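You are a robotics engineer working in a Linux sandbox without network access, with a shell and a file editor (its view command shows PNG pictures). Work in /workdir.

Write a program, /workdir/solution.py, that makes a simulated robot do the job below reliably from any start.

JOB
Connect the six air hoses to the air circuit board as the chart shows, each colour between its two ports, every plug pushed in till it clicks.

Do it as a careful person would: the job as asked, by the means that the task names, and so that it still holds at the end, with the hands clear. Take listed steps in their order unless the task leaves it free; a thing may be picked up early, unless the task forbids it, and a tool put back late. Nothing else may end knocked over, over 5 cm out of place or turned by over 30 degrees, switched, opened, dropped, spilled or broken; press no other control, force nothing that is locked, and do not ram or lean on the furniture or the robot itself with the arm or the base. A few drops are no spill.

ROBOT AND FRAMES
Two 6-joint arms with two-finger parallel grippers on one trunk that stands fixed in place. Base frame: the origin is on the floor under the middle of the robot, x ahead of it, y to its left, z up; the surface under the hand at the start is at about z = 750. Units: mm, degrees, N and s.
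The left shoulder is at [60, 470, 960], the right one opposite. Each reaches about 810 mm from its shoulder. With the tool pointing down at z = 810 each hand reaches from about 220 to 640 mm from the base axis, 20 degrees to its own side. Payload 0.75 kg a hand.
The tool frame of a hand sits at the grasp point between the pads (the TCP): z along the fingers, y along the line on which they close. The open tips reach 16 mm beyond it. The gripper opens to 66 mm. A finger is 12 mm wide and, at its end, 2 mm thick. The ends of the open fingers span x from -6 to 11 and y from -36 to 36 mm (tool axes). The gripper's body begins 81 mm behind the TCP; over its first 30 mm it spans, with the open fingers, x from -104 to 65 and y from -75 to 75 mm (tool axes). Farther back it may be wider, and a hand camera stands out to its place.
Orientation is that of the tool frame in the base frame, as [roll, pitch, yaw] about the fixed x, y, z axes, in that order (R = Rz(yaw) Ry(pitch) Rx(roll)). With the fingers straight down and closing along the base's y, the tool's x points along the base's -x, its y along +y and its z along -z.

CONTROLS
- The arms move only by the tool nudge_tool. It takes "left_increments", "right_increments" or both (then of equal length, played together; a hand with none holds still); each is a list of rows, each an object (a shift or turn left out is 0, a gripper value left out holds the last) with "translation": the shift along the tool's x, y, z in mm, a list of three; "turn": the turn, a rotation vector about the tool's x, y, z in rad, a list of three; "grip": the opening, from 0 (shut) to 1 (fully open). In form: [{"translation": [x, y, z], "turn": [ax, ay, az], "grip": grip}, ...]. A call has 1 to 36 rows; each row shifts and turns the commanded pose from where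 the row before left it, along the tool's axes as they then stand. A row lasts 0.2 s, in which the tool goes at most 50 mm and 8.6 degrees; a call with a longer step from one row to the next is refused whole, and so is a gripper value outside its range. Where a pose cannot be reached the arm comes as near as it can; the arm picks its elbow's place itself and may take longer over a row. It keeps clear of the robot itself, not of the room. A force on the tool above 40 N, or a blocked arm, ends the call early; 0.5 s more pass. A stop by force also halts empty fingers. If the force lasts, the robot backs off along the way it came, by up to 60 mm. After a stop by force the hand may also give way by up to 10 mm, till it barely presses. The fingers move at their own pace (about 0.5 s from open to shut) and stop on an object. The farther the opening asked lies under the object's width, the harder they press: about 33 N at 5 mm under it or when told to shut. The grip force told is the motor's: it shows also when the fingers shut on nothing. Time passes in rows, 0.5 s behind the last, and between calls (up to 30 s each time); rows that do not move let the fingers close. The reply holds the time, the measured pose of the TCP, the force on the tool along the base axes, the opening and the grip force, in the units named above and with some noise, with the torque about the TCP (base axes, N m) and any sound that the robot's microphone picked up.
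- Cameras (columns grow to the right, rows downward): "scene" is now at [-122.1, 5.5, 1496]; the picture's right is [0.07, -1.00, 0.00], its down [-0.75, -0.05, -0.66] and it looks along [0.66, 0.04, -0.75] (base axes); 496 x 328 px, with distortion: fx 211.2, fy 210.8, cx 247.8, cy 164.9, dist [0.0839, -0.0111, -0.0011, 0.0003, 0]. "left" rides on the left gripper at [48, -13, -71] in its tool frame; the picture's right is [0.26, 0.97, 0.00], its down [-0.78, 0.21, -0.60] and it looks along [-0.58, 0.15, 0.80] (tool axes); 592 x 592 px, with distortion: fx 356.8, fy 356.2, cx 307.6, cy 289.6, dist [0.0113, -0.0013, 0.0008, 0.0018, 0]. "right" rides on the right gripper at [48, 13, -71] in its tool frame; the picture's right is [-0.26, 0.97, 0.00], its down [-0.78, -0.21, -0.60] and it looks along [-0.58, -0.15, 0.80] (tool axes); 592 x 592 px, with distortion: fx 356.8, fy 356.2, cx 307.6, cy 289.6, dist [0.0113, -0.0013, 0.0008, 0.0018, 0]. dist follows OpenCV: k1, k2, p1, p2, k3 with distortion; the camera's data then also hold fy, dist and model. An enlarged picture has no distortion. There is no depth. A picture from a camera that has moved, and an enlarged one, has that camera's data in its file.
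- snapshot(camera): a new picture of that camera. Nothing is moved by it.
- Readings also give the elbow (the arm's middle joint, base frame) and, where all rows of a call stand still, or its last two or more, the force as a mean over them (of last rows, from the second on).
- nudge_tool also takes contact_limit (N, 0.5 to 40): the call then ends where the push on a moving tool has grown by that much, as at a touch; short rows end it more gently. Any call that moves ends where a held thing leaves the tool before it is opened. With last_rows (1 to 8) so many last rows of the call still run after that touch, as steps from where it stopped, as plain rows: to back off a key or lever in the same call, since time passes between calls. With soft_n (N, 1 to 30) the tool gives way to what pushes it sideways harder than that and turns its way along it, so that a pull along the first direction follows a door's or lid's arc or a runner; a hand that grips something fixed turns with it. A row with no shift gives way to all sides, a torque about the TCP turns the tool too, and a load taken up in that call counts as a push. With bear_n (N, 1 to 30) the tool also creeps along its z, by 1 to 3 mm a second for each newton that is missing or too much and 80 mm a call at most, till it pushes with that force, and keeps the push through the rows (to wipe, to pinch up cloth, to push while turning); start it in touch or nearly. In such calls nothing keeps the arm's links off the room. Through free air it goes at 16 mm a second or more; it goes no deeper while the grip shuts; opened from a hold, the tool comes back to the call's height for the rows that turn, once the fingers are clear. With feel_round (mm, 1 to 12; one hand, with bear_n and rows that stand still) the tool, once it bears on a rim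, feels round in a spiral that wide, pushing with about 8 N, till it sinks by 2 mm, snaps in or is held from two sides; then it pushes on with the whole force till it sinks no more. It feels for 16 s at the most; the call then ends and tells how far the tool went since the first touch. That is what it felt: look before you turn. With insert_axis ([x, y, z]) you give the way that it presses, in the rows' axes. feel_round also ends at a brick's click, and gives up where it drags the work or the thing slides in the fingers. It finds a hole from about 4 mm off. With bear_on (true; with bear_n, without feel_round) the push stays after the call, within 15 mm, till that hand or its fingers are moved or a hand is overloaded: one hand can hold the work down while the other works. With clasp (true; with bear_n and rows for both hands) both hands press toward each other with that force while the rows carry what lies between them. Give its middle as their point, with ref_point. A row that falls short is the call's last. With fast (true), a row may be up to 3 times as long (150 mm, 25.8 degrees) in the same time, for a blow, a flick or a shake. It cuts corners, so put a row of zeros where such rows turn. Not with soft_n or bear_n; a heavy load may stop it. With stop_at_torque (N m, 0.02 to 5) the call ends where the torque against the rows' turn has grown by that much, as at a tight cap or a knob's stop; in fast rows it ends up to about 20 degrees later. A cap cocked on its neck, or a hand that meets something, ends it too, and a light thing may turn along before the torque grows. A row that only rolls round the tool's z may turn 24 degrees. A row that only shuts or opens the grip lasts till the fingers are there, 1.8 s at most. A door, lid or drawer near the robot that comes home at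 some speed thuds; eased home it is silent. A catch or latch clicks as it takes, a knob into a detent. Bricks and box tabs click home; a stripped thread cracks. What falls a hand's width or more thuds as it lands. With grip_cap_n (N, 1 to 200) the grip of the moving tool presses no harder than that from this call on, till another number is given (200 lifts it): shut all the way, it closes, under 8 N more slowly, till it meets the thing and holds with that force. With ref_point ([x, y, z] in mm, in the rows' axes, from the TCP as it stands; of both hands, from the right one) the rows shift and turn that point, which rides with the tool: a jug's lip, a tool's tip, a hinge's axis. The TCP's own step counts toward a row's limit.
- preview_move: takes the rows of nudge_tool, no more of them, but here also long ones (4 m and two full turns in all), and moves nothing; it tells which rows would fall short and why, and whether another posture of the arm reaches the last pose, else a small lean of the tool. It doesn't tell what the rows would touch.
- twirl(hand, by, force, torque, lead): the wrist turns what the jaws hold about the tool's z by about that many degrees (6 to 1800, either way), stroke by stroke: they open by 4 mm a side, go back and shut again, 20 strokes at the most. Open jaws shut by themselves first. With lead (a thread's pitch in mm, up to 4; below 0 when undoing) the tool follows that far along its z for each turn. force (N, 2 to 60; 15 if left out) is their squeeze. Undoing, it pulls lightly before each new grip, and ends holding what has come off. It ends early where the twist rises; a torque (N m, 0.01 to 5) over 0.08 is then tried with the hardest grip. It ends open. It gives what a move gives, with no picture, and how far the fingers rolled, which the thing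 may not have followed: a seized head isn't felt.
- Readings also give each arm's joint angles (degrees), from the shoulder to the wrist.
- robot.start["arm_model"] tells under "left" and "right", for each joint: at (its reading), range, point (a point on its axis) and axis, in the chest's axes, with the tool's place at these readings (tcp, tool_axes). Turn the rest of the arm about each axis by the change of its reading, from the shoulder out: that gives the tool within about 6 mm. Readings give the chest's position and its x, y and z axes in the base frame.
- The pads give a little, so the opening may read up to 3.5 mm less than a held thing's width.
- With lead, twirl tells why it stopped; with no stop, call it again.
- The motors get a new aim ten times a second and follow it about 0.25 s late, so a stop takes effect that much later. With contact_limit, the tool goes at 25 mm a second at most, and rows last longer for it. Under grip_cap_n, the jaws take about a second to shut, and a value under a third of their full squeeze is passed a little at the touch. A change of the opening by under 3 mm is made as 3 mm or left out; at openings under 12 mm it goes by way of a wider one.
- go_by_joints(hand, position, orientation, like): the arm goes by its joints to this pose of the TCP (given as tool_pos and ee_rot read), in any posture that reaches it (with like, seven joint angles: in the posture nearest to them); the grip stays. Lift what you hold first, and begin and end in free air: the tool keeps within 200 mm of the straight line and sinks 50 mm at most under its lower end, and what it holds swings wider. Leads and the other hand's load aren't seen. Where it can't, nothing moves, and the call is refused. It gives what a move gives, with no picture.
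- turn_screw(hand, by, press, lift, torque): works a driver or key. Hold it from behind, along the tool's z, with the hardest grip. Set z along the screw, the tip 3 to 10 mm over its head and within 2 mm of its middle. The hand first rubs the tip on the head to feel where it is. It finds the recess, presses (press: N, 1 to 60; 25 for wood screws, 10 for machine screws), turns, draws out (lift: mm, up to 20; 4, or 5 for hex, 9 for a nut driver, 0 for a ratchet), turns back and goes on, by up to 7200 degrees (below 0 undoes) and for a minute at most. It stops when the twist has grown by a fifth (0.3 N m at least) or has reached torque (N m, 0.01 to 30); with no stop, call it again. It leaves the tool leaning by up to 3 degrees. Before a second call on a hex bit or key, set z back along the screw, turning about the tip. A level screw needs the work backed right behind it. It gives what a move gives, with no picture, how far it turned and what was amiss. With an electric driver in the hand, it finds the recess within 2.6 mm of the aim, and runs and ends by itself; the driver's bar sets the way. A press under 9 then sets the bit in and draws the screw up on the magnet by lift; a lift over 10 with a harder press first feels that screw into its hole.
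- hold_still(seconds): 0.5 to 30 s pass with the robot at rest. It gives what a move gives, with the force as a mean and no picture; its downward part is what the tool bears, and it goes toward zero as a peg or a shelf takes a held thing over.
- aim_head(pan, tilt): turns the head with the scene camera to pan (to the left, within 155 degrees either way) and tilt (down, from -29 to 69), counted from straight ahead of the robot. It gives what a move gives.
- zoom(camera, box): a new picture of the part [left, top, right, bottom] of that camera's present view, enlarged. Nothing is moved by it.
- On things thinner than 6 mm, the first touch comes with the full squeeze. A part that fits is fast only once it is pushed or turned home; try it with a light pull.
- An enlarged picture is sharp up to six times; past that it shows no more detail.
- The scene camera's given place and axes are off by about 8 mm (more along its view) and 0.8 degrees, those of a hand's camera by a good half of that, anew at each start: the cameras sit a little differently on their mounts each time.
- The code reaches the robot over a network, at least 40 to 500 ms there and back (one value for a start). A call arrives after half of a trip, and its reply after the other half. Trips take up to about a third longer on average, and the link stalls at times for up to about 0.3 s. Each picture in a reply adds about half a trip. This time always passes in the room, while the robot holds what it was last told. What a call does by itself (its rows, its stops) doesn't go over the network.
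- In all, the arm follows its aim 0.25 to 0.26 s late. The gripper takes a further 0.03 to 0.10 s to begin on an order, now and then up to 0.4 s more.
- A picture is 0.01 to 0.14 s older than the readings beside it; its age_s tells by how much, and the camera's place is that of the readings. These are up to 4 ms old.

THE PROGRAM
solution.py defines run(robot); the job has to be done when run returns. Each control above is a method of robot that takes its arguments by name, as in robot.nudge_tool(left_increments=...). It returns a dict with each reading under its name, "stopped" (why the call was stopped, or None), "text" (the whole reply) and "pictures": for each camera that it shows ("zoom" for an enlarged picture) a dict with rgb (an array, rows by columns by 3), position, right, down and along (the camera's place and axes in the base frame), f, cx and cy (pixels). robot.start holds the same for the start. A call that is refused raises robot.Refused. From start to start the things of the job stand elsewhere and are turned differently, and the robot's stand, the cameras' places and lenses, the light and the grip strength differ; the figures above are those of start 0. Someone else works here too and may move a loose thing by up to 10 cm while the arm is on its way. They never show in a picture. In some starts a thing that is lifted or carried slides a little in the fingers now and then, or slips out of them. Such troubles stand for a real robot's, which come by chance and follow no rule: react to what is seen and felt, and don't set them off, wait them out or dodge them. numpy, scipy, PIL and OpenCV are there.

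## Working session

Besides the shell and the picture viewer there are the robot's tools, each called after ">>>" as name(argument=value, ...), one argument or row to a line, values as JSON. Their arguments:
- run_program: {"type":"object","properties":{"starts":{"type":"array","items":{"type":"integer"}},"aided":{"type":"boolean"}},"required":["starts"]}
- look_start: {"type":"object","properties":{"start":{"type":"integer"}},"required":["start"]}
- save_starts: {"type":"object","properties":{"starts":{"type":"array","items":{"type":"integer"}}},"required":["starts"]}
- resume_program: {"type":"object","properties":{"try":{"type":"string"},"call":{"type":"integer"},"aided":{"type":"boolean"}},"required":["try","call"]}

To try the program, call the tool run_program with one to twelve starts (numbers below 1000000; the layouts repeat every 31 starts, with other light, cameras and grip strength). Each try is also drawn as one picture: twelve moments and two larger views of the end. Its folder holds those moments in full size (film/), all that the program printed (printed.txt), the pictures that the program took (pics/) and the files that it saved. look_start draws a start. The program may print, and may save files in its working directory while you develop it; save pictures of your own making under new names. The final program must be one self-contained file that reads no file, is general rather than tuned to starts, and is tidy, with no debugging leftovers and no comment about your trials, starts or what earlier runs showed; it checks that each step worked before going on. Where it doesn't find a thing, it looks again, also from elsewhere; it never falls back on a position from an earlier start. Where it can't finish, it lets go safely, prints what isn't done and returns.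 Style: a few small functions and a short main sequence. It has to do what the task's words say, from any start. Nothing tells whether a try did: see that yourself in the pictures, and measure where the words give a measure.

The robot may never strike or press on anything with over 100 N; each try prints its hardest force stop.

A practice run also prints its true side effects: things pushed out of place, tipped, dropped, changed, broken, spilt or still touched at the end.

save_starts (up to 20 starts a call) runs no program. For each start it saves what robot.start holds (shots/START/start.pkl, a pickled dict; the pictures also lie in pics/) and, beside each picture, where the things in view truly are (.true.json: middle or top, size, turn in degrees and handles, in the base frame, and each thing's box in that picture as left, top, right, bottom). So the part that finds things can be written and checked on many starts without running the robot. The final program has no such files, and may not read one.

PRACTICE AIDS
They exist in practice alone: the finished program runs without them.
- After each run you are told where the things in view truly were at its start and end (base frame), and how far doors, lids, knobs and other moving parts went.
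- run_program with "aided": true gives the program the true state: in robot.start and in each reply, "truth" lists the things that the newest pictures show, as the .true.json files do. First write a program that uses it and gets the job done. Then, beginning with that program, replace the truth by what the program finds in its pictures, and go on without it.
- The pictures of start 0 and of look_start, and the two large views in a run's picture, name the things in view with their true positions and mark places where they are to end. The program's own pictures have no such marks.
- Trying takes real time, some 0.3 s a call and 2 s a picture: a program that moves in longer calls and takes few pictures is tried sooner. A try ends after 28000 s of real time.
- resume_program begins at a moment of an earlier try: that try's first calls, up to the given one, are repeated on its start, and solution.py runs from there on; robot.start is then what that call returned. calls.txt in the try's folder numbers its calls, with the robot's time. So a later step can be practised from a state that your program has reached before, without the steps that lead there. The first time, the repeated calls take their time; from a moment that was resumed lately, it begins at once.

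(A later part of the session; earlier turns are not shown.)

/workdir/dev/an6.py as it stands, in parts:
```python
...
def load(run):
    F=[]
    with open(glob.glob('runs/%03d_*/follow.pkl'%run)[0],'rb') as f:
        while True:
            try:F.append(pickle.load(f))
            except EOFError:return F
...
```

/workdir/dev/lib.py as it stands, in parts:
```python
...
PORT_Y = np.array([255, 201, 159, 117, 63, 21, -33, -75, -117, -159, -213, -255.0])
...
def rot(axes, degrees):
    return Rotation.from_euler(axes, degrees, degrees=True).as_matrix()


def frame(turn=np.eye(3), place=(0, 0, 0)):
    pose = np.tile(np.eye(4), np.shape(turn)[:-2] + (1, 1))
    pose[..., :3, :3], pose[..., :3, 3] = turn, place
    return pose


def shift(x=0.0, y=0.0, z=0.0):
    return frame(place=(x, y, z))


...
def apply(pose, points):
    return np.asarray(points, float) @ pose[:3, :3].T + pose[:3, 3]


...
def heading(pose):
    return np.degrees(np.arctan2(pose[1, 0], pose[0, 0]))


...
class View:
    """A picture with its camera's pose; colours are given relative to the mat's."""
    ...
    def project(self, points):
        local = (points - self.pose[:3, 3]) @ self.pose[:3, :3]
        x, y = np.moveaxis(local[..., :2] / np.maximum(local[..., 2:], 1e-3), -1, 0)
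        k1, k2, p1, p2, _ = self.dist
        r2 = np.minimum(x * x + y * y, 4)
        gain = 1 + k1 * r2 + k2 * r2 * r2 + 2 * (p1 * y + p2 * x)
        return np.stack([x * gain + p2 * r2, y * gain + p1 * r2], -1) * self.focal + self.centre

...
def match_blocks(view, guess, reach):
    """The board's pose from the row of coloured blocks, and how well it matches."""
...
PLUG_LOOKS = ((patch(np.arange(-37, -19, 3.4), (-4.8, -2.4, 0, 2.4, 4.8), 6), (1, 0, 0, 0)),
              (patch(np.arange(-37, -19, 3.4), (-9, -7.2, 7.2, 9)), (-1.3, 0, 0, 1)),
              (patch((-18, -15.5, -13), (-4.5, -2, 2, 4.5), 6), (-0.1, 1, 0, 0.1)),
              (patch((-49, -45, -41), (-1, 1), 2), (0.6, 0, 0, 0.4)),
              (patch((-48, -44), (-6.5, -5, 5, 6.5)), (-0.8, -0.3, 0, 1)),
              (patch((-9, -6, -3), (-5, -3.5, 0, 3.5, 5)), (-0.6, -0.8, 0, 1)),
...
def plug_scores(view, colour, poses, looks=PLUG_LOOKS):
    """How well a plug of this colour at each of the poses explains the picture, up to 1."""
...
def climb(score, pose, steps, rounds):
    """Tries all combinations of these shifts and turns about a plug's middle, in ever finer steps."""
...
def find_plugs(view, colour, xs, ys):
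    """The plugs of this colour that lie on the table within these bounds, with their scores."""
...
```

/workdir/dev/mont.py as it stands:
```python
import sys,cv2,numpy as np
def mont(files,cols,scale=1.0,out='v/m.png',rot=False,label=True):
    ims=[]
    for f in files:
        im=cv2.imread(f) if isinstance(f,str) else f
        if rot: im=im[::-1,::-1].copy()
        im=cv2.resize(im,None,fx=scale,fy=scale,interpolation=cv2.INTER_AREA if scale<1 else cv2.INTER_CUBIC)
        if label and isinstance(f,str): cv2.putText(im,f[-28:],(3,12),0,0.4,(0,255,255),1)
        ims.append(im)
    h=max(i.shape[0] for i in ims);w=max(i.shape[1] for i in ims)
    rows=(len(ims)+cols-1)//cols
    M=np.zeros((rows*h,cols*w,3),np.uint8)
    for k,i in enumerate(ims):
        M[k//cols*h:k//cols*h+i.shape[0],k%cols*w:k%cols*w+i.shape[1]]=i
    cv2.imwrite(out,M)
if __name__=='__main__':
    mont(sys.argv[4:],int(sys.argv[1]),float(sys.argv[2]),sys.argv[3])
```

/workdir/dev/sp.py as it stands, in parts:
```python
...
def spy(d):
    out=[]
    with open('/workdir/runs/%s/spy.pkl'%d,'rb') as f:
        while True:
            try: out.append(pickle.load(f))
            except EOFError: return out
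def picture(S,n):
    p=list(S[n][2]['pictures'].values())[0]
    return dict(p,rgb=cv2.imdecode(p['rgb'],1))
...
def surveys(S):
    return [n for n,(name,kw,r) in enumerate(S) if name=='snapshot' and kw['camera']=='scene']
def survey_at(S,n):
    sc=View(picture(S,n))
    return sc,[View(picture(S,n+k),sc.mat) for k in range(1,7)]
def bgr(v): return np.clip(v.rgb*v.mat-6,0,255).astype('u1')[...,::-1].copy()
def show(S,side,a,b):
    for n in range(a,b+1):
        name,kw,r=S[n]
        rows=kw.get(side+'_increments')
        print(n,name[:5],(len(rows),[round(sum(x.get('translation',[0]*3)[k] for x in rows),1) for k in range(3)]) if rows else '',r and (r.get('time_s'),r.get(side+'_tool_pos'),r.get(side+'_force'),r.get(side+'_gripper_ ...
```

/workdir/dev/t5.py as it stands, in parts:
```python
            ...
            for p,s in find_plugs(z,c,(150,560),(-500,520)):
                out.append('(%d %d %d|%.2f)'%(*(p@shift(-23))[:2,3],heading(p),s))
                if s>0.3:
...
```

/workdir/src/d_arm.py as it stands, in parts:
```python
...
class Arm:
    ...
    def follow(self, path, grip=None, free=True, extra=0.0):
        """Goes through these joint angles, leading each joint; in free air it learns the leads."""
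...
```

View /workdir/v/m.png

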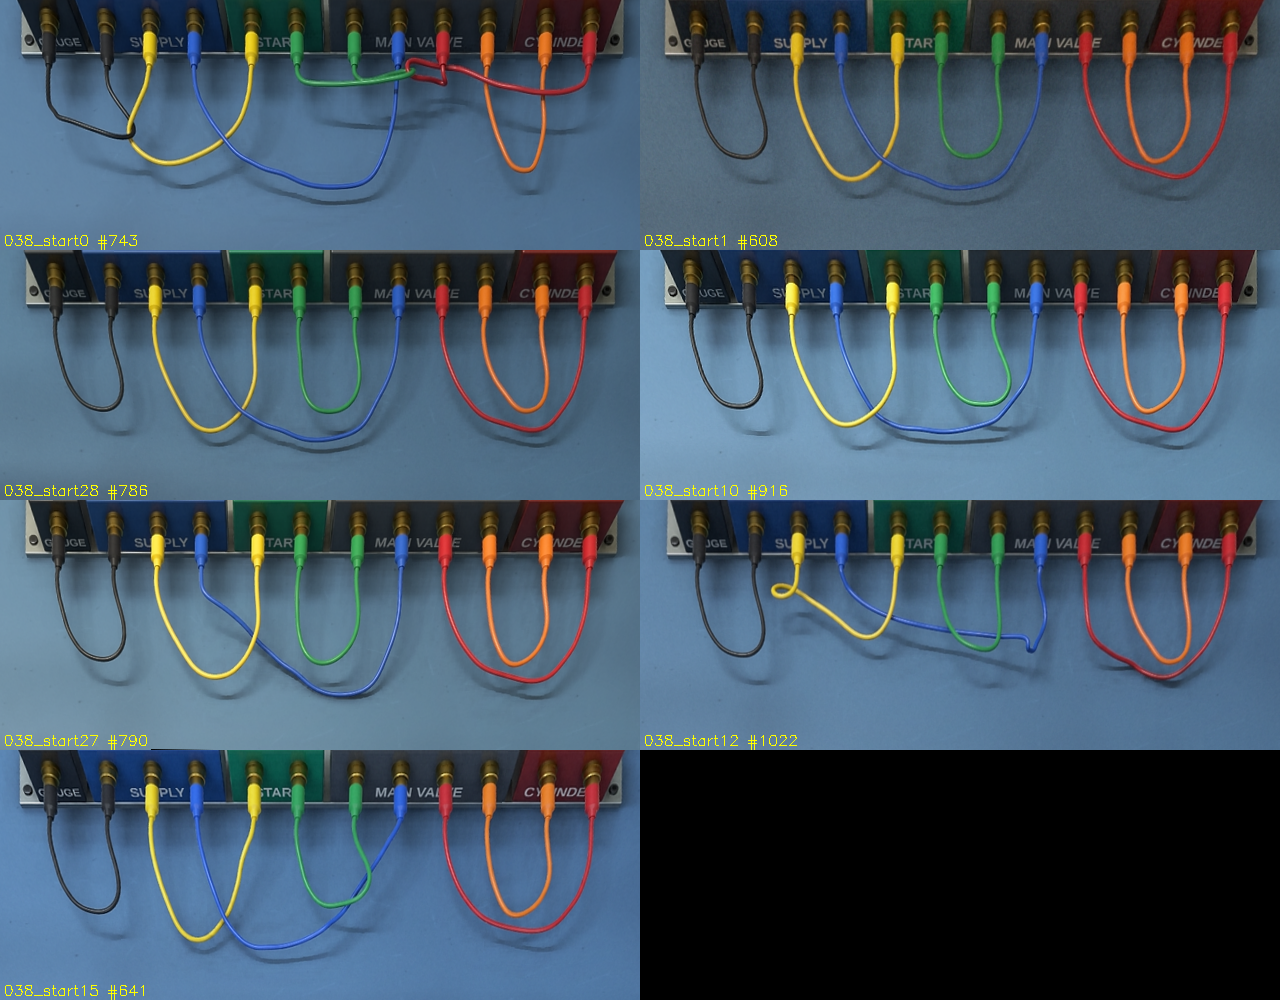

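```bash
cd /workdir && cat > /tmp/a.py <<'E'
import sys; sys.path.insert(0,'/workdir/dev')
from sp import *
def fol(d):
    out={}
    with open('/workdir/runs/%s/follow.pkl'%d,'rb') as f:
        while True:
            try: x=pickle.load(f); out[x[0]]=x
            except EOFError: return out
def sh(d,a,b):
    F=fol(d);print(d)
    for n in range(a,b+1):
        if n in F:
            _,side,q0,path,leads,free,extra,cmd,q,r=F[n]
            print(n,side[0],'dq',path[-1]-q0,'cmd-goal',cmd-path[-1],'err',q-path[-1],r)
    print(leads,q)
S=spy('038_start8')
import collections
print([(n,S[n][0][:2],S[n][2] is None) for n in range(770,793)])
show(S,'left',776,783);sh('038_start8',780,800)
sh('038_start28',306,312)
sh('038_start27',731,737)
sh('038_start10',655,661)
E
python3 /tmp/a.py | cut -c1-200
```

```text
[(770, 'nu', False), (771, 'nu', False), (772, 'nu', False), (773, 'nu', False), (774, 'nu', False), (775, 'nu', False), (776, 'nu', False), (777, 'nu', False), (778, 'nu', False), (779, 'nu', False),
776 nudge (1, [32.2, -9.6, 20.3]) (869.5, [501.8, 199.7, 781.7], [2.4, 0.0, 2.3], 10.6) ['heard: pop']
777 nudge (1, [34.4, -23.5, 6.3]) (870.4, [466.8, 182.1, 774.5], [2.7, -1.4, 3.3], 10.6) []
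778 nudge (12, [-36.0, -86.9, 7.5]) (873.4, [472.2, 93.9, 775.5], [-8.6, 8.2, 2.8], 10.6) []
779 nudge (14, [72.1, -67.1, -70.5]) (876.8, [370.7, 83.5, 826.7], [7.4, -7.9, -4.4], 10.6) []
780 nudge (5, [26.5, -0.2, 86.0]) (878.4, [357.9, 81.5, 766.4], [-2.9, -1.2, 20.6], 10.6) []
781 nudge (1, [0, 0, 0]) (879.5, [355.3, 80.7, 766.4], [-5.2, -1.1, 20.6], 21.8) []
782 nudge (3, [-18.3, -42.4, -44.3]) (880.7, [323.9, 77.4, 789.9], [6.9, -7.3, -5.1], 23.8) []
783 nudge (3, [-22.4, -43.6, -75.1]) (881.9, [296.3, 68.0, 869.3], [-1.4, 0.3, -4.0], 23.8) []
038_start8
780 l dq [  2.5   6.2   2.4   1.4 -12.8   2.9] cmd-goal [ 0.1  1.2  0.7  0.2 -1.6  0.4] err [-3.6 -0.5  0.9 -4.   3.9 -0.3] True
782 l dq [ 0.6 -3.5  0.9  0.7  2.6 -0.4] cmd-goal [ 0.1 -1.5  0.7  0.2 -1.2 -0.1] err [-2.5  0.2  0.1 -3.3  3.6 -0.2] True
783 l dq [-0.  -8.2 -3.2  2.7 10.9 -4.4] cmd-goal [-0.3 -1.5  0.2  0.2 -1.2 -0.1] err [-2.1  1.3 -1.6 -3.2  4.7 -0.6] True
784 l dq [ 38.1 -44.4  11.6  19.7  33.3 -48.5] cmd-goal [ 0.1 -2.   0.7  0.7 -1.3  0.2] err [-2.5  4.2 -5.5 -0.4  6.  -0.3] True
792 l dq [-26.7  52.1 -30.3  15.  -47.7 -20.1] cmd-goal [ 0.2  1.2  0.9  0.9 -1.6  0.4] err [-1.8  3.  -0.2 -3.5  3.6  2.3] True
793 l dq [  1.8   3.2   4.8   6.1 -14.   -6.2] cmd-goal [ 0.6  0.7  0.7  1.4 -1.7 -0.1] err [-2.1  1.1  0.8 -3.9  2.6  2.3] True
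795 l dq [ 2.2  1.1 -1.1  4.3 -4.3 -3. ] cmd-goal [ 1.1  0.2  0.9  1.7 -1.7 -0.6] err [-1.9  0.3  2.  -3.7  2.3  2. ] True
796 l dq [ 1.9  0.5 -1.9  4.  -3.2 -2.4] cmd-goal [ 1.6  0.1  0.4  1.7 -1.7 -1.1] err [-1.7  0.1  1.8 -3.7  2.3  1.3] True
797 l dq [ 1.7  0.7 -1.8  4.  -3.2 -1.7] cmd-goal [ 1.7 -0.  -0.1  1.7 -1.7 -1.6] err [-1.5 -0.5  1.7 -3.9  2.   0.6] True
798 l dq [ 1.5  1.4 -1.8  4.2 -2.8 -1. ] cmd-goal [ 1.7  0.2 -0.5  1.7 -1.7 -1.7] err [-1.6 -0.9  1.1 -4.1  2.1  0.8] True
799 l dq [ 1.6  1.3 -1.1  4.3 -2.5 -1. ] cmd-goal [ 1.7  0.2 -0.5  1.7 -1.7 -1.7] err [-1.7 -1.1  0.9 -3.8  2.   0.6] True
800 l dq [ 1.7  1.6 -0.9  4.  -2.4 -0.8] cmd-goal [ 1.7  0.2 -0.6  1.7 -1.7 -1.7] err [-1.7 -1.5  1.  -3.6  1.7  0.3] True
[[ 0.7 -2.5 -0.6 -0.2 -1.7 -1.7]
 [ 1.7  0.2  0.3  1.7 -1.3  0.4]] [-45.6  62.   57.9  17.6  42.5 -39.1]
038_start28
306 l dq [-4.1  3.4  2.2  4.7 -4.4 -8.2] cmd-goal [-0.7  2.  -0.5  0.9 -1.1 -0.9] err [ 0.  -0.5 -0.4 -1.   0.2  1.2] True
307 l dq [ 0.7  3.6 -0.8  2.1 -2.2 -2. ] cmd-goal [-0.3  2.  -0.8  1.4 -1.2 -1.4] err [-0.3 -0.4  0.5  0.3 -0.4 -0.1] True
308 l dq [ 0.7  0.9 -1.5 -0.7  0.7  1. ] cmd-goal [-0.2  2.  -1.1  0.3 -0.6 -0.5] err [-0.  -0.3  0.2 -0.5 -0.3  0.4] True
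309 l dq [ 0.4  0.7 -1.   0.2  0.5  0.4] cmd-goal [-0.2  2.  -1.2  1.2 -0.5 -0.6] err [ 0.1 -0.3  0.  -0.3 -0.   0.8] True
310 l dq [ 0.2  0.7 -0.8 -0.1  0.2 -0.2] cmd-goal [-0.2  2.  -1.2  0.8 -0.5 -1.3] err [-0.  -0.4 -0.  -0.5  0.3  0.1] True
311 l dq [ 0.3  0.6 -0.5  0.3 -0.2  0.3] cmd-goal [-0.2  2.  -1.2  1.4 -1.  -1.1] err [-0.2 -0.2 -0.1  0.6 -0.  -0.4] True
312 l dq [ 0.4  0.5 -0.4 -0.8  0.1  0.8] cmd-goal [-0.1  2.  -1.1  0.8 -0.6 -0.8] err [-0.4 -0.1 -0.1  0.6  0.3 -0.8] True
[[-0.7 -0.6 -1.1  0.8 -1.  -1.4]
 [-0.1  2.  -0.3  1.1 -0.6 -0.8]] [-44.2  46.7  81.3  29.8  35.6 -65.7]
038_start27
731 r dq [ -1.1   9.7 -15.3  15.8  13.9 -11.3] cmd-goal [-0.2  0.9 -1.9 -0.4  0.1  0.5] err [ 0.1 -0.1  0.6 -0.1 -0.6 -0. ] True
732 r dq [-0.7  3.1 -2.6  0.1 -0.5 -0.5] cmd-goal [-0.3  0.9 -2.1 -0.4  0.1  0.5] err [ 0.1  0.1  0.3  0.3 -0.  -0.1] True
733 r dq [-0.5  0.9 -2.2 -0.3  0.9 -0.4] cmd-goal [-0.3  0.9 -2.  -0.9  0.4  0.6] err [-0.1 -0.   0.5  0.  -0.2 -0.2] True
734 r dq [-0.2  0.8 -2.   0.   0.9 -0.3] cmd-goal [-0.3  0.9 -2.  -0.7  0.5  0.6] err [-0.  -0.2  0.8 -0.  -0.4  0. ] True
735 r dq [-0.2  0.9 -2.2  0.1  1.1 -0.4] cmd-goal [-0.3  1.  -2.  -0.6  0.7  0.6] err [ 0.  -0.2  0.9 -0.1 -0.2  0.5] True
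736 r dq [-0.2  0.7 -2.   0.2  0.7 -0.8] cmd-goal [-0.3  1.1 -2.  -0.5  0.8  0.4] err [-0.   0.2  0.7  0.2 -0.2 -0.1] True
737 r dq [ 0.1 -0.4 -0.2 -0.3 -0.1  0.2] cmd-goal [ 0.2 -1.5 -2.1 -0.9  0.1  0.8] err [ 0.   0.2 -0.1 -0.   0.2  0. ] True
[[-0.3 -1.5 -2.  -0.9  0.1  0.4]
 [ 0.2  1.  -1.  -0.6  0.9  0.8]] [47.  68.9 35.  -5.4 70.4 48.3]
038_start10
655 r dq [ 2.8  4.5 -3.1 -3.2  1.3  5. ] cmd-goal [ 0.3  0.5 -0.5 -1.7 -0.2  1.7] err [-0.1  0.  -0.3  1.2 -0.2 -1.2] True
656 r dq [-0.6  3.2 -1.4 -3.6 -0.9  3.4] cmd-goal [-0.1  0.5 -0.4 -1.7 -0.5  1.7] err [-0.1 -0.   0.1  0.8  0.  -0.9] True
657 r dq [-0.4  0.5 -1.1 -0.  -0.1 -0.3] cmd-goal [-0.1  0.5 -0.4 -1.5 -0.4  1.3] err [ 0.   0.1  0.1  0.9  0.1 -0.8] True
658 r dq [-0.4  0.3 -0.9 -0.2 -0.1 -0.1] cmd-goal [-0.1  0.5 -0.4 -1.7 -0.5  1.3] err [-0.   0.  -0.2  1.2  0.2 -1.2] True
659 r dq [-0.3  0.3 -0.6 -0.6 -0.2  0.4] cmd-goal [-0.1  0.5 -0.3 -1.7 -0.6  1.7] err [ 0.2 -0.1  0.1  0.7  0.2 -0.5] True
660 r dq [-0.4  0.3 -0.6 -0.3 -0.2 -0.2] cmd-goal [-0.2  0.5 -0.4 -1.7 -0.7  1.3] err [ 0.  -0.   0.1  0.4  0.1 -0.8] True
661 r dq [-0.1  0.1 -0.2 -0.3 -0.1  0.7] cmd-goal [-0.2  0.5 -0.5 -1.7 -0.8  1.7] err [ 0.  -0.1  0.2 -0.1 -0.4  0.2] True
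[[-0.2 -1.9 -0.5 -1.7 -0.8  1.3]
 [ 0.3  0.5  0.7 -1.3 -0.1  1.7]] [ 45.   53.6  76.6 -63.1  31.9  93.9]
```

```bash
cd /workdir && cat >> dev/sp.py <<'E'
def fol(d):
    out={}
    with open('/workdir/runs/%s/follow.pkl'%d,'rb') as f:
        while True:
            try: x=pickle.load(f); out[x[0]]=x
            except EOFError: return out
def sh(d,a,b):
    F=fol(d);print(d)
    for n in range(a,b+1):
        if n in F:
            _,side,q0,path,leads,free,extra,cmd,q,r=F[n]
            print(n,side[0],'dq',path[-1]-q0,'cmd-goal',cmd-path[-1],'err',q-path[-1],r)
E
cat > /tmp/a.py <<'E'
import sys; sys.path.insert(0,'/workdir/dev')
from sp import *
for d in ('038_start28','038_start27','038_start10','038_start1'):
    F=fol(d);S=spy(d)
    for sd in ('left','right'):
        print(d,sd)
        for n,x in F.items():
            _,side,q0,path,leads,free,extra,cmd,q,r=x
            if side==sd and abs(S[n][2][sd+'_tool_pos'][2]-1100)<40 and abs(abs(S[n][2][sd+'_tool_pos'][1])-400)<40: print('  ',n,cmd-q,end=';')
        print()
    print([(n,'go',r is None) for n,(name,kw,r) in enumerate(S) if name=='go_by_joints'])
E
python3 /tmp/a.py | sed 's/  */ /g;s/\[ /[/g'
```

```text
038_start28 left
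 1 [-0.3 -1.4 -0.5 0.1 0.4 -0.4]; 22 [0.1 -1.5 -0.8 -0.2 0.2 0.1]; 132 [0.3 -1.3 -1.4 -0.4 0.6 0.3]; 178 [0.3 -1.3 -0.6 -0.3 0.1 0.2]; 201 [-0.9 -0.6 -0.5 0.7 -0.3 -1.5]; 224 [-1. -0.5 0.4 1.1 -1.2 -1.3]; 282 [-0.5 -0.5 1. 0.4 -1.6 -0.3]; 357 [-1.1 -0.3 0.5 0.7 -1.3 -0.9]; 407 [-0.3 -0.9 1.4 0.3 -1.7 0. ]; 532 [-0.9 -0.6 1. 0.8 -1.6 -0.9];
038_start28 right
 3 [-0.4 -1.3 -0.2 -0.3 0.2 -0.3]; 31 [-0.9 -1.1 -1.3 0.3 0.7 -0.6]; 85 [-1.3 -1.4 -0.4 0.5 -0.1 -1.1]; 454 [-0.7 -1.6 0.3 0.4 -0.6 -0.8]; 503 [-1.4 -1.2 -1.4 0.7 0.6 -1.2]; 577 [-1.4 -2. 0.2 0.7 -0.2 -1.3]; 626 [-0.7 -1.3 -1.1 0.4 0.4 -0.3]; 655 [-0. -1.2 -0.8 -0.1 0.2 0.3]; 708 [-0.2 -0.8 -2.2 0.5 1.1 0. ]; 734 [-0.2 -0.9 -1.4 -0. 0.5 0.5]; 785 [-0.4 -0.7 -1.1 0.3 -0.2 -0.3];
[(2, 'go', False), (4, 'go', False), (77, 'go', False), (615, 'go', False), (618, 'go', False)]
038_start27 left
 1 [0.3 -1. -0.5 0.2 0.6 -0. ]; 22 [0.8 -1.2 -1.1 -0.3 0.5 0.6]; 78 [0.5 -1.3 -1.2 -0.4 0.6 0.2]; 133 [0.8 -1.2 -1.1 -0.5 0.4 0.6]; 180 [0.3 -1.3 -1. -0.3 0.5 -0.1]; 228 [0.3 -1.5 -0.7 -0.3 0.4 -0. ]; 302 [0.1 -1.7 -0.6 -0.1 -0. 0.2]; 331 [1.3 -1.4 1.1 -0.6 -2.5 1.5]; 380 [0.8 -1.9 2.1 -0.4 -2.1 0.6]; 707 [0.3 -1.4 -1. -0.4 0.7 0.3];
038_start27 right
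 3 [-0.5 -1.2 0.2 -0. -0.4 -0.1]; 31 [-1.1 -1.2 -1.2 0.3 1. -0.6]; 273 [-0.2 -1.2 -1. 0.2 0.4 0. ]; 409 [-0.3 -1.3 -1.1 0.2 0.4 -0.6]; 456 [-0.3 -1.1 -0.9 0.4 0. -0.1]; 478 [0.5 -1.6 0.4 -0.7 -0.9 1.5]; 527 [0.3 -2.2 0.2 -0.2 -0.4 0.8]; 574 [0.4 -1.7 -0.1 -0.2 -0.4 1. ]; 621 [0.7 -1.7 -0.2 -0.1 -0. 1.3]; 789 [-0.7 -1.8 0.2 0.4 0.4 -0.8];
[(2, 'go', False), (4, 'go', False), (119, 'go', False), (122, 'go', False), (125, 'go', False), (693, 'go', False), (696, 'go', False), (699, 'go', False), (777, 'go', False), (779, 'go', False), (781, 'go', False)]
038_start10 left
 1 [0.5 -1.5 0.4 0.1 -0.3 0.1]; 22 [0.2 -1.4 -1.1 -0.3 0.5 -0. ]; 127 [0.1 -1.3 -1.2 0.2 0.5 -0.7]; 176 [0.4 -1.2 -1.4 -0.2 0.6 0.2]; 227 [0.1 -1.4 -1.3 -0.3 0.6 0.1]; 249 [-0.4 -1.5 0.1 0.4 -0.7 -0.6]; 296 [0.3 -1.4 -0.2 -0. -0.5 0.4]; 321 [0.3 -1.5 0.2 -0.2 0.4 0.4]; 335 [0.3 -1.8 -0.4 -0.3 0. 0.3]; 384 [0.2 -1.6 -1.4 -0.2 1. -0.2]; 431 [0.5 -1.2 -0.8 -0.4 0.1 0.1]; 864 [0.6 -1.5 -0.4 -0.1 0.1 0.3]; 915 [0.4 -1.2 -0.8 -0.2 0.2 0.1];
038_start10 right
 3 [-0.2 -0.9 -0.4 -0.2 0.8 0. ]; 31 [-0.4 -0.9 -1.6 0.3 0.8 -0.3]; 100 [-0.6 -1.9 -0.2 0.4 0.1 -0.5]; 480 [-0.9 -1.5 -0.4 0.3 0.1 -1.1]; 527 [-0.2 -2. 0.8 0.2 0.1 -0.3]; 572 [-0.5 -2.4 0.2 0.3 0.2 -0.6]; 601 [0.1 -1.8 0.8 -0.3 -1.1 0.3]; 770 [-0.1 -1.9 1. -0.5 -1.3 0.2]; 819 [-0.4 -2. 1.2 0.2 -1.2 -0.6];
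[(2, 'go', False), (4, 'go', False), (86, 'go', False), (89, 'go', False), (92, 'go', False), (317, 'go', False), (904, 'go', False), (907, 'go', False)]
038_start1 left
 1 [0.4 -1.2 0.4 0.1 0.1 0.2]; 22 [0.7 -2. -0.2 -0.5 0.1 0.5]; 78 [0.1 -1.3 -0.9 -0.2 -0. -0.2]; 129 [0.7 -1.6 -0.4 -0.2 0.1 0.4]; 221 [0.1 -1.4 -0.7 -0.1 -0.1 -0.1]; 361 [0.5 -1.3 -0.9 -0.3 0.5 0.4]; 408 [0.7 -1.7 -0.9 -0.5 0.6 0.7];
038_start1 right
 3 [-0.8 -1.4 -0.1 -0.2 0.6 -0.7]; 31 [-0.6 -2. -0.2 0.4 0. -0.1]; 174 [-0.5 -1.5 -0.9 0.5 0.3 -0.4]; 270 [-0.4 -1.8 -0.5 0.2 0.3 -0.5]; 316 [-0.4 -1.8 -0.8 0.3 0.5 -0.4]; 456 [-0.3 -1.5 -1.3 0.2 1.1 -0.3]; 512 [-0.6 -1.2 -1.4 0.2 0.9 -0.4]; 558 [-0.3 -1.5 -1. 0.2 0.3 -0.2]; 607 [-0.5 -1.4 -0.5 0.3 0. -0.4];
[(2, 'go', False), (4, 'go', False), (118, 'go', False), (121, 'go', False), (599, 'go', False)]
```

```bash
cd /workdir && cat > /tmp/a.py <<'E'
import sys; sys.path.insert(0,'/workdir/dev')
from sp import *
S=spy('038_start28');show(S,'left',193,201);sh('038_start28',193,201)
for n in (197,198): print([l for l in S[n][2]['text'].split('\n') if not l.startswith(('left','right','chest','head','time'))])
S=spy('038_start27');show(S,'right',470,478);sh('038_start27',470,478)
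show(S,'left',326,331);sh('038_start27',326,331)
E
python3 /tmp/a.py | cut -c1-200
```

```text
193 nudge (2, [3.9, 0.7, 2.7]) (215.2, [314.5, 126.7, 769.0], [-4.8, 4.7, 3.2], 23.8) []
194 nudge (2, [1.1, 0.0, 3.8]) (216.2, [315.4, 126.5, 767.1], [-7.1, 7.6, 8.4], 23.1) []
195 nudge (3, [1.4, -3.4, 5.3]) (217.4, [315.6, 126.3, 766.9], [-3.4, 7.7, 15.5], 22.8) []
196 nudge (1, [-0.9, 2.5, -3.9]) (218.2, [315.7, 126.3, 767.0], [-5.0, 7.6, 13.6], 22.8) []
197 nudge (1, [0, 0, 0]) (219.0, [315.9, 125.5, 767.4], [2.3, -1.5, 0.1], 19.9) ['stopped in row 1 (left hand): the force on the tool passed its limit at 40 N (the readings']
198 nudge (1, [0, 0, 0]) (220.0, [315.8, 126.2, 767.1], [-2.7, 1.7, -0.1], 23.8) []
199 nudge (2, [-3.3, 3.4, -39.3]) (221.0, [323.2, 135.3, 793.6], [6.1, -6.2, -6.2], 23.8) []
200 nudge (3, [-39.5, 6.3, -78.1]) (222.2, [323.7, 136.5, 878.8], [-0.4, -0.9, -6.3], 23.8) []
201 nudge (22, [138.6, 52.3, -275.5]) (227.2, [346.2, 399.3, 1107.9], [2.4, -1.2, -5.4], 23.8) []
038_start28
193 l dq [ 0.   0.6 -0.1 -0.1 -0.4  0.2] cmd-goal [ 0.1  0.2 -1.   0.   0.1 -0.2] err [-0.  -0.   0.1 -0.1 -0.1  0. ] True
194 l dq [ 0.   0.6 -0.1 -0.2 -0.3  0.4] cmd-goal [ 0.1  0.2 -1.1  0.   0.1 -0.2] err [ 0.  -0.3 -0.   0.1  0.2 -0.3] True
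195 l dq [-0.   0.8  0.  -0.4 -0.6  0.8] cmd-goal [-0.1  0.2 -0.7  0.   0.1 -0.2] err [ 0.  -0.8 -0.1  0.4  0.6 -0.6] True
196 l dq [-0.   0.4 -0.  -0.2 -0.3  0.3] cmd-goal [-0.   0.2 -0.8  0.   0.1 -0.2] err [ 0.  -0.4 -0.   0.2  0.3 -0.3] True
199 l dq [ 1.5 -3.3  0.2  2.   3.1 -1.4] cmd-goal [ 0.3 -1.7 -0.3  0.5  0.2 -0.4] err [ 0.1 -0.8  0.4  0.2 -0.3 -0.3] True
200 l dq [-0.  -9.6 -2.9  5.  10.6 -8.3] cmd-goal [-0.3 -1.7 -1.1  0.5  0.2 -0.4] err [ 0.2 -0.9  0.3  0.2  0.3  0.4] True
201 l dq [  25.8  -31.4   -8.4   29.2   38.7 -118. ] cmd-goal [ 0.3 -1.3 -1.2  0.3  0.  -0.7] err [ 1.2 -0.6 -0.7 -0.4  0.3  0.9] True
['stops so far: 1, the hardest at 40 N', 'stopped in row 1 (left hand): the force on the tool passed its limit at 40 N (the readings are from after the stop); the commanded pose is now the measured on
['stops so far: 1, the hardest at 40 N']
470 nudge (3, [-1.8, -5.0, 5.8]) (518.8, [305.8, -131.5, 774.1], [-2.8, -5.5, 4.3], 23.8) []
471 nudge (2, [5.8, 1.8, 3.9]) (520.0, [306.9, -131.6, 771.7], [-2.7, -2.6, 8.0], 24.1) []
472 nudge (3, [1.8, 0.2, 3.7]) (521.2, [307.4, -131.5, 771.6], [-5.4, -7.9, 16.8], 24.8) []
473 nudge (1, [-4.9, -4.5, -2.9]) (521.9, [307.4, -131.1, 771.7], [-7.0, -12.9, 15.9], 24.8) []
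474 nudge (1, [0, 0, 0]) (522.7, [305.4, -130.2, 771.8], [-1.4, -0.1, 0.4], 20.1) ['stopped in row 1 (right hand): the force on the tool passed its limit at 40 N (the reading']
475 nudge (1, [0, 0, 0]) (523.7, [305.8, -129.9, 772.1], [1.8, 1.4, -0.1], 23.8) []
476 nudge (2, [-4.2, 4.1, -33.5]) (524.7, [302.3, -142.2, 796.7], [4.6, 5.6, -6.3], 23.8) []
477 nudge (3, [-42.6, 5.1, -75.0]) (525.8, [296.2, -144.6, 879.4], [0.3, -0.8, -5.9], 23.8) []
478 nudge (18, [113.4, -95.0, -285.4]) (530.0, [316.4, -396.7, 1103.4], [0.0, -0.4, -5.2], 23.8) []
038_start27
470 r dq [ 0.2  1.3 -0.2  1.3 -0.8 -1.5] cmd-goal [ 0.2 -0.2 -0.9  0.3 -0.3  0. ] err [ 0.   0.1 -0.1  0.8 -0.2 -0.5] True
471 r dq [-0.   0.6  0.   0.2 -0.2 -0.5] cmd-goal [-0.  -0.2 -0.3  0.3 -0.3  0. ] err [ 0.  -0.2 -0.1  0.2 -0.3  0.2] True
472 r dq [-0.   0.8  0.   0.8 -0.1 -1.2] cmd-goal [ 0.  -0.2 -0.3  0.3 -0.3  0. ] err [-0.1 -0.8 -0.  -0.2  0.1  0.5] True
473 r dq [-0.   0.4 -0.   0.6 -0.2 -0.7] cmd-goal [ 0.1 -0.2 -0.7  0.3 -0.3  0. ] err [-0.  -0.4  0.1 -0.1  0.2  0. ] True
476 r dq [-1.4 -4.4  1.6 -4.3  2.4  3.5] cmd-goal [-0.1 -1.6 -0.  -0.3  0.3  0.5] err [ 0.1 -0.6  0.4 -0.6  0.8  0.5] True
477 r dq [  0.  -11.5  -2.6 -13.2  10.8  16. ] cmd-goal [ 0.2 -1.6 -0.9 -0.3  0.3  0.5] err [-0.  -0.7  0.5  0.3  0.8 -0.3] True
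478 r dq [-27.7 -27.9 -17.3 -34.2  54.4  96.3] cmd-goal [-0.1 -1.2 -1.1 -0.5 -0.1  0.6] err [-0.6  0.4 -1.5  0.2  0.7 -0.9] True
326 nudge (16, [104.3, 50.4, -23.8]) (366.9, [350.0, 52.4, 840.4], [-5.9, 13.3, -0.2], 13.3) []
327 nudge (4, [25.6, 5.0, 64.8]) (368.3, [349.7, 52.8, 774.3], [1.7, -2.1, 3.6], 13.3) []
328 nudge (1, [0, 0, 0]) (369.1, [349.1, 53.8, 772.5], [2.1, -2.4, 1.8], 24.1) []
329 nudge (2, [-2.7, -7.0, -49.9]) (370.1, [345.6, 44.6, 796.3], [0.1, 0.4, -5.3], 24.1) []
330 nudge (3, [-36.3, -8.4, -73.2]) (371.2, [347.4, 43.3, 875.3], [-0.4, -0.1, -5.3], 24.1) []
331 nudge (15, [-234.3, 313.6, -102.5]) (374.8, [324.5, 408.3, 1110.2], [1.3, -0.9, -3.6], 24.1) []
038_start27
326 l dq [-11.7  11.2 -17.6  -7.5  38.1 -76.6] cmd-goal [-0.1 -0.3 -0.5  0.  -0.4 -0.1] err [ 0.  -0.2 -1.  -0.1  0.9  0.7] True
327 l dq [-0.   6.5  2.3  0.2 -8.2 -2.9] cmd-goal [ 0.1 -0.3  0.1  0.4 -0.9 -0.1] err [ 0.  -0.7 -0.2 -0.   0.6  0.4] True
329 l dq [-0.7 -0.5 -3.8 -0.3  4.3  0.6] cmd-goal [-0.1 -2.1 -0.5  0.  -0.4  0. ] err [-0.  -0.1  0.1 -0.1  0.3  0.2] True
330 l dq [ 0.  -5.9 -4.4  0.2  9.9  2.9] cmd-goal [ 0.1 -2.1 -0.5  0.4 -0.4  0. ] err [ 0.   1.  -1.5  0.   0.8  0.4] True
331 l dq [ 49.  -67.   50.3 -16.6  -2.4 124.6] cmd-goal [ 0.2 -2.6  0.   0.  -0.9 -0.2] err [-1.1 -1.2 -1.   0.6  1.5 -1.6] True
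```

```bash
cd /workdir && cat > /tmp/a.py <<'E'
import sys; sys.path.insert(0,'/workdir/dev')
from sp import *
from mont import mont
ims=[]
for d,n,c,xy,h in (('038_start0',209,'yellow',(474.6,273.8),-134),('038_start12',804,'yellow',(410.5,-193.6),101),('038_start0',682,'red',(445.5,20.2),135)):
    S=spy(d);k=max(x for x in surveys(S) if x<=n);sc,vs=survey_at(S,k)
    for v in vs:
        for p,s in find_plugs(v,c,(xy[0]-30,xy[0]+30),(xy[1]-30,xy[1]+30)):
            q,s2=climb(lambda t:plug_scores(v,c,t),p@shift(-28)@frame(rot('z',180))@shift(28),(2,1.5,0,0,0,6),3)
            print(d,heading(p),round(s,2),round(s2,2))
            for pp in (p,q): print('   ',np.array([plug_scores(v,c,pp[None],(l,))[0] for l in PLUG_LOOKS])*100)
            m=v.project(apply(p,(-28,0,0))).astype(int)
            ims.append(cv2.resize(cv2.getRectSubPix(bgr(v),(100,100),(float(m[0]),float(m[1]))),None,fx=3.5,fy=3.5,interpolation=cv2.INTER_CUBIC))
ims.append(cv2.resize(cv2.imread(sorted(glob.glob('/workdir/runs/038_start10/held*.jpg'))[10]),(350,350)))
mont(ims,4,1,'v/m.png')
E
python3 /tmp/a.py | cut -c1-200; grep -n " held " runs/038_start10/notes.txt | head -12 | tail -3
```

```text
038_start0 -139.5 0.2 0.11
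    [ 57.  100.   42.9  96.7  91.   98.1  94.4]
    [ 58.8 100.   43.8  58.2 100.   73.1 100. ]
038_start12 100.50000000000001 0.18 0.13
    [ 79.9  99.3  44.8  80.   76.4  84.3 100. ]
    [ 75.   96.8  32.9  83.7 100.  100.   66.2]
038_start12 -81.00000000000003 0.72 0.2
    [93.4 99.7 86.  95.2 99.9 99.5 94.5]
    [ 93.1  99.6  42.9  66.   93.2  81.2 100. ]
038_start12 -82.50000000000003 0.77 0.19
    [95.7 99.8 88.7 96.6 99.9 99.4 94.4]
    [ 93.5  99.7  42.9  66.1  93.3  76.9 100. ]
038_start0 135.0 0.62 0.13
    [ 83.6 100.   88.7 100.   88.3  99.9  95.4]
    [84.  98.2 30.2 59.5 92.3 95.6 96.7]
123:  #550 held [-5.3 -0.1  0.3  0.5 -1. ] 0.46 0.7
133:  #595 held [-3.2  1.6  2.   0.9  2.1] 0.01 0.24
140:  #624 held [-5.4 -1.5 -3.   8.3 -3.4] 0.27 0.74
```

View /workdir/v/m.png

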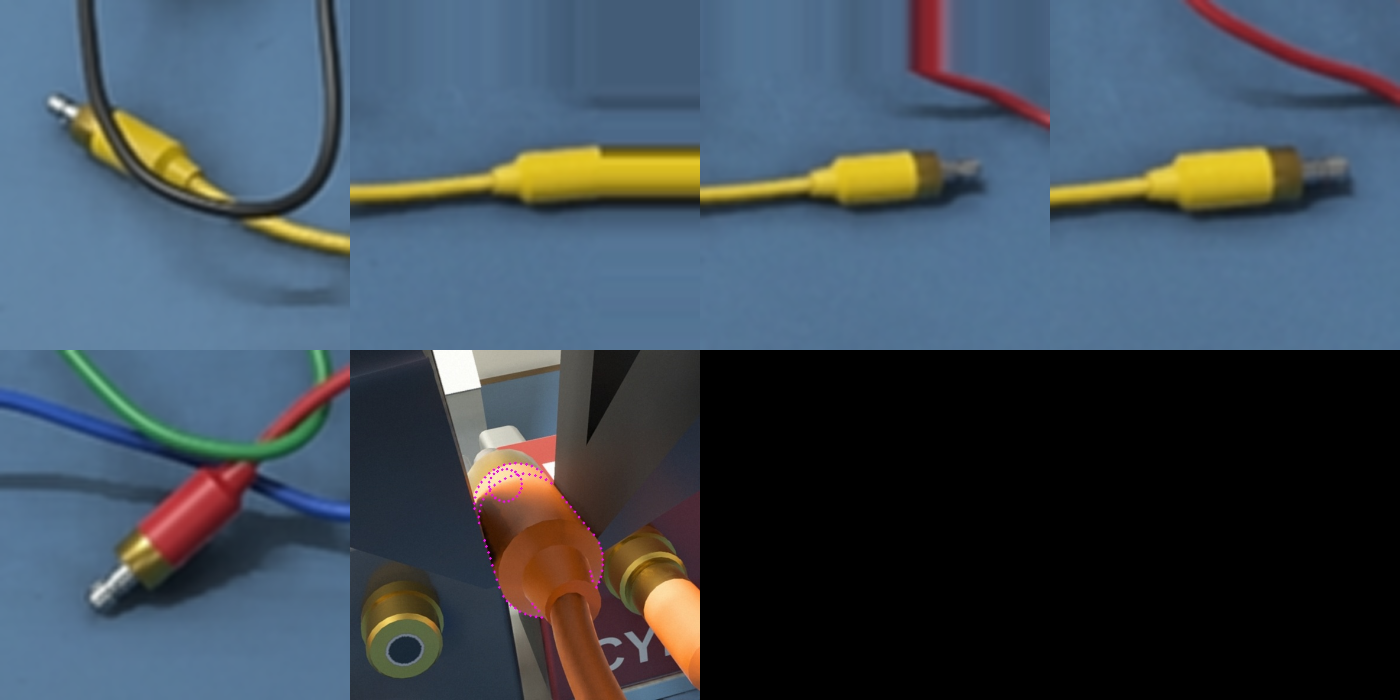

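```bash
cd /workdir && ls shots | tr '\n' ' '; ls shots/3 shots/3/pics; python3 -c "
import json;t=json.load(open('shots/3/pics/000_scene.true.json'));print(type(t));
T=t if isinstance(t,list) else t[list(t)[0]]
for x in T[:40]: print({k:v for k,v in x.items() if k!='box'}) if 'hose' in str(x) or 'board' in str(x) or 'port' in str(x) else 0" | cut -c1-170 | head -30
```

```text
0 1 10 11 12 13 14 15 16 17 18 19 2 20 21 22 23 24 25 26 27 28 29 3 30 4 5 6 7 8 9 shots/3:
pics
start.pkl

shots/3/pics:
000_left.json
000_left.png
000_left.true.json
000_right.json
000_right.png
000_right.true.json
000_scene.json
000_scene.png
000_scene.true.json
<class 'dict'>Traceback (most recent call last):
  File "<string>", line 4, in <module>
    for x in T[:40]: print({k:v for k,v in x.items() if k!='box'}) if 'hose' in str(x) or 'board' in str(x) or 'port' in str(x) else 0
             ~^^^^^
TypeError: 'float' object is not subscriptable
```

```bash
cd /workdir && cat > /tmp/a.py <<'E'
import json,numpy as np,cv2,sys
sys.path.insert(0,'dev')
from mont import mont
t=json.load(open('shots/3/pics/000_scene.true.json'));print(list(t))
L=[v for v in t.values() if isinstance(v,list) and v and isinstance(v[0],dict)][0]
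print([x for x in L if 'board' in x.get('name','')][:2])
key=[k for k,v in t.items() if v is L][0]
PAL=dict(black=(0,0,0),yellow=(0,220,220),blue=(255,60,0),green=(0,170,0),red=(0,0,255),orange=(0,128,255))
CH={'black':[0,1],'yellow':[2,4],'blue':[3,7],'green':[5,6],'red':[8,11],'orange':[9,10]}
PY=np.array([255, 201, 159, 117, 63, 21, -33, -75, -117, -159, -213, -255.0])
ims=[]
for s in range(31):
    T=[]
    for cam in ('scene','left','right'):
        T+=[x for x in json.load(open('shots/%d/pics/000_%s.true.json'%(s,cam)))[key] if not any(x['name']==y['name'] and x.get('middle')==y.get('middle') for y in T)]
    b=[x for x in T if 'board' in x['name'] or 'chart' in x['name'] or 'port' in x['name']]
    if s==0: print([(x['name'],x.get('middle')) for x in T if 'hose' not in x['name']])
    ims.append(T)
import pickle;pickle.dump(ims,open('/tmp/T.pkl','wb'))
E
python3 /tmp/a.py | cut -c1-1500
```

```text
['time_s', 'things']
[]
[]
```

```bash
cd /workdir && cat > /tmp/a.py <<'E'
import pickle,numpy as np,cv2,sys
sys.path.insert(0,'dev')
from sp import *
from mont import mont
A=pickle.load(open('/tmp/T.pkl','rb'))
PAL=dict(black=(0,0,0),yellow=(0,200,200),blue=(255,60,0),green=(0,170,0),red=(0,0,255),orange=(0,128,255))
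CH={'black':[0,1],'yellow':[2,4],'blue':[3,7],'green':[5,6],'red':[8,11],'orange':[9,10]}
ims=[]
for s,T in enumerate(A):
    st=pickle.load(open('shots/%d/start.pkl'%s,'rb'))
    B=match_blocks(View(st['pictures']['scene']),shift(550,0,792),150)[0]
    bx=508 if B[0,3]<533 else 558 if B[0,3]<583 else 608; by=round((B[1,3]-41)/50)*50+41
    im=np.full((150,270,3),230,'u1'); P=lambda x,y:(int(135-(y-by)*0.3),int(12-(x-bx)*0.35))
    for c,ps in CH.items():
        a,b=PORT_Y[ps]+by
        cv2.rectangle(im,P(bx,a),P(bx-135,b),tuple(int(170+v/3) for v in PAL[c]),1)
    for c in CH:
        pl=[x['middle'] for x in T if x['name']==c+' hose plug']; mid=[x['middle'] for x in T if x['name']==c+' air hose']
        for p in pl:
            cv2.circle(im,P(*p[:2]),3,PAL[c],-1)
            if mid: cv2.line(im,P(*p[:2]),P(*mid[0][:2]),PAL[c],1)
    cv2.putText(im,'%d %d %d'%(s,bx,by),(2,146),0,0.4,(0,0,0),1);cv2.rectangle(im,(0,0),(269,149),(0,0,0));ims.append(im)
mont(ims,5,1,'v/m.png')
E
python3 /tmp/a.py
```

```text
Traceback (most recent call last):
  File "/tmp/a.py", line 18, in <module>
    pl=[x['middle'] for x in T if x['name']==c+' hose plug']; mid=[x['middle'] for x in T if x['name']==c+' air hose']
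        ~^^^^^^^^^^
KeyError: 'middle'
```

View /workdir/v/m.png

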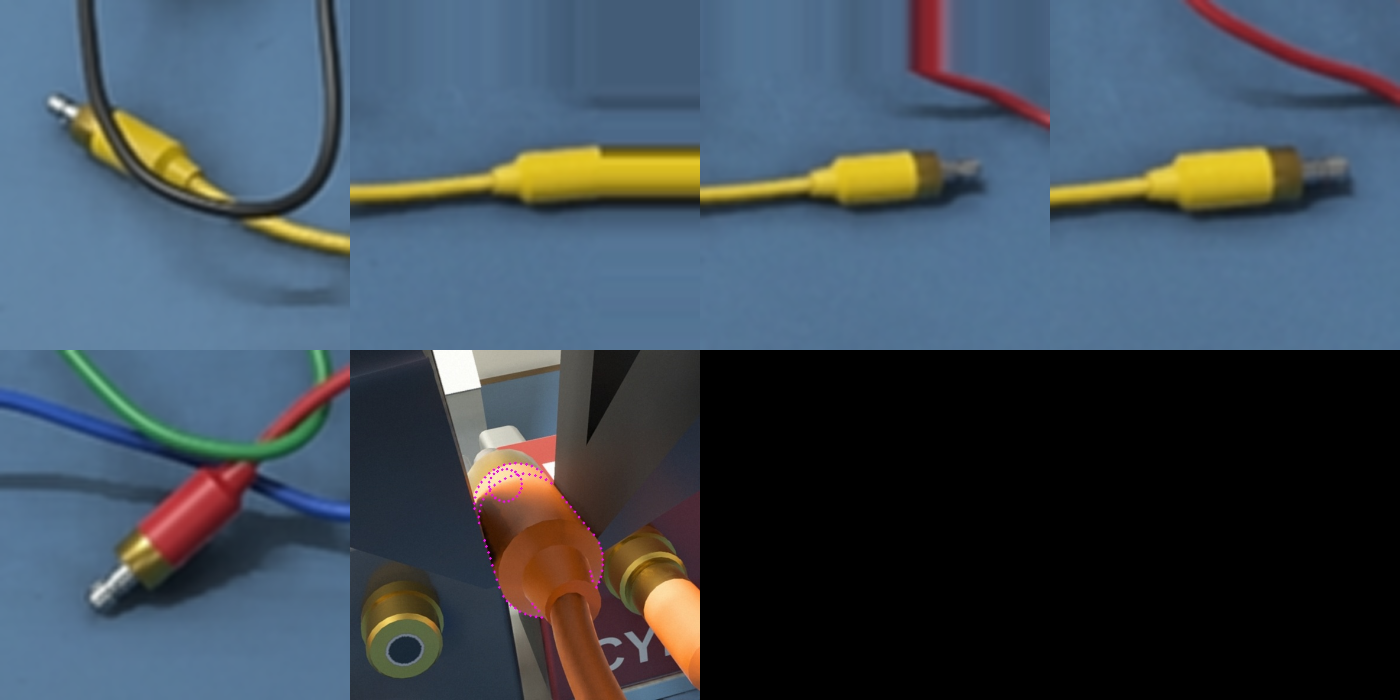

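```bash
cd /workdir && python3 -c "
import pickle;A=pickle.load(open('/tmp/T.pkl','rb'));print(A[3][:3])" | cut -c1-700
```

```text
[{'name': 'green air hose', 'centre': [324.0, 223.0, 753.0], 'corners': [[372.0, 311.0, 756.0], [372.0, 311.0, 756.0], [277.0, 135.0, 756.0], [277.0, 135.0, 756.0]], 'top_z': 756.0, 'box': [179, 156, 222, 183]}, {'name': 'green hose plug', 'centre': [382.0, 330.0, 756.0], 'size': [12.0, 12.0, 46.0], 'yaw': 158.0, 'tilt': 90, 'foot_top_z': [750.0, 762.0], 'box': [171, 151, 181, 157]}, {'name': 'green hose plug', 'centre': [267.0, 117.0, 756.0], 'size': [12.0, 12.0, 46.0], 'yaw': -148.0, 'tilt': 90, 'foot_top_z': [750.0, 762.0], 'box': [222, 182, 233, 190]}]
```

```bash
cd /workdir && sed -i "s/x\['middle'\]/x['centre']/g" /tmp/a.py && python3 - <<'E'
import json,pickle
ims=[]
for s in range(31):
    T=[]
    for cam in ('scene','left','right'):
        T+=[x for x in json.load(open('shots/%d/pics/000_%s.true.json'%(s,cam)))['things'] if 'hose' in x['name']]
    ims.append(T)
pickle.dump(ims,open('/tmp/T.pkl','wb'))
E
python3 /tmp/a.py
```

```text
(no output)
```

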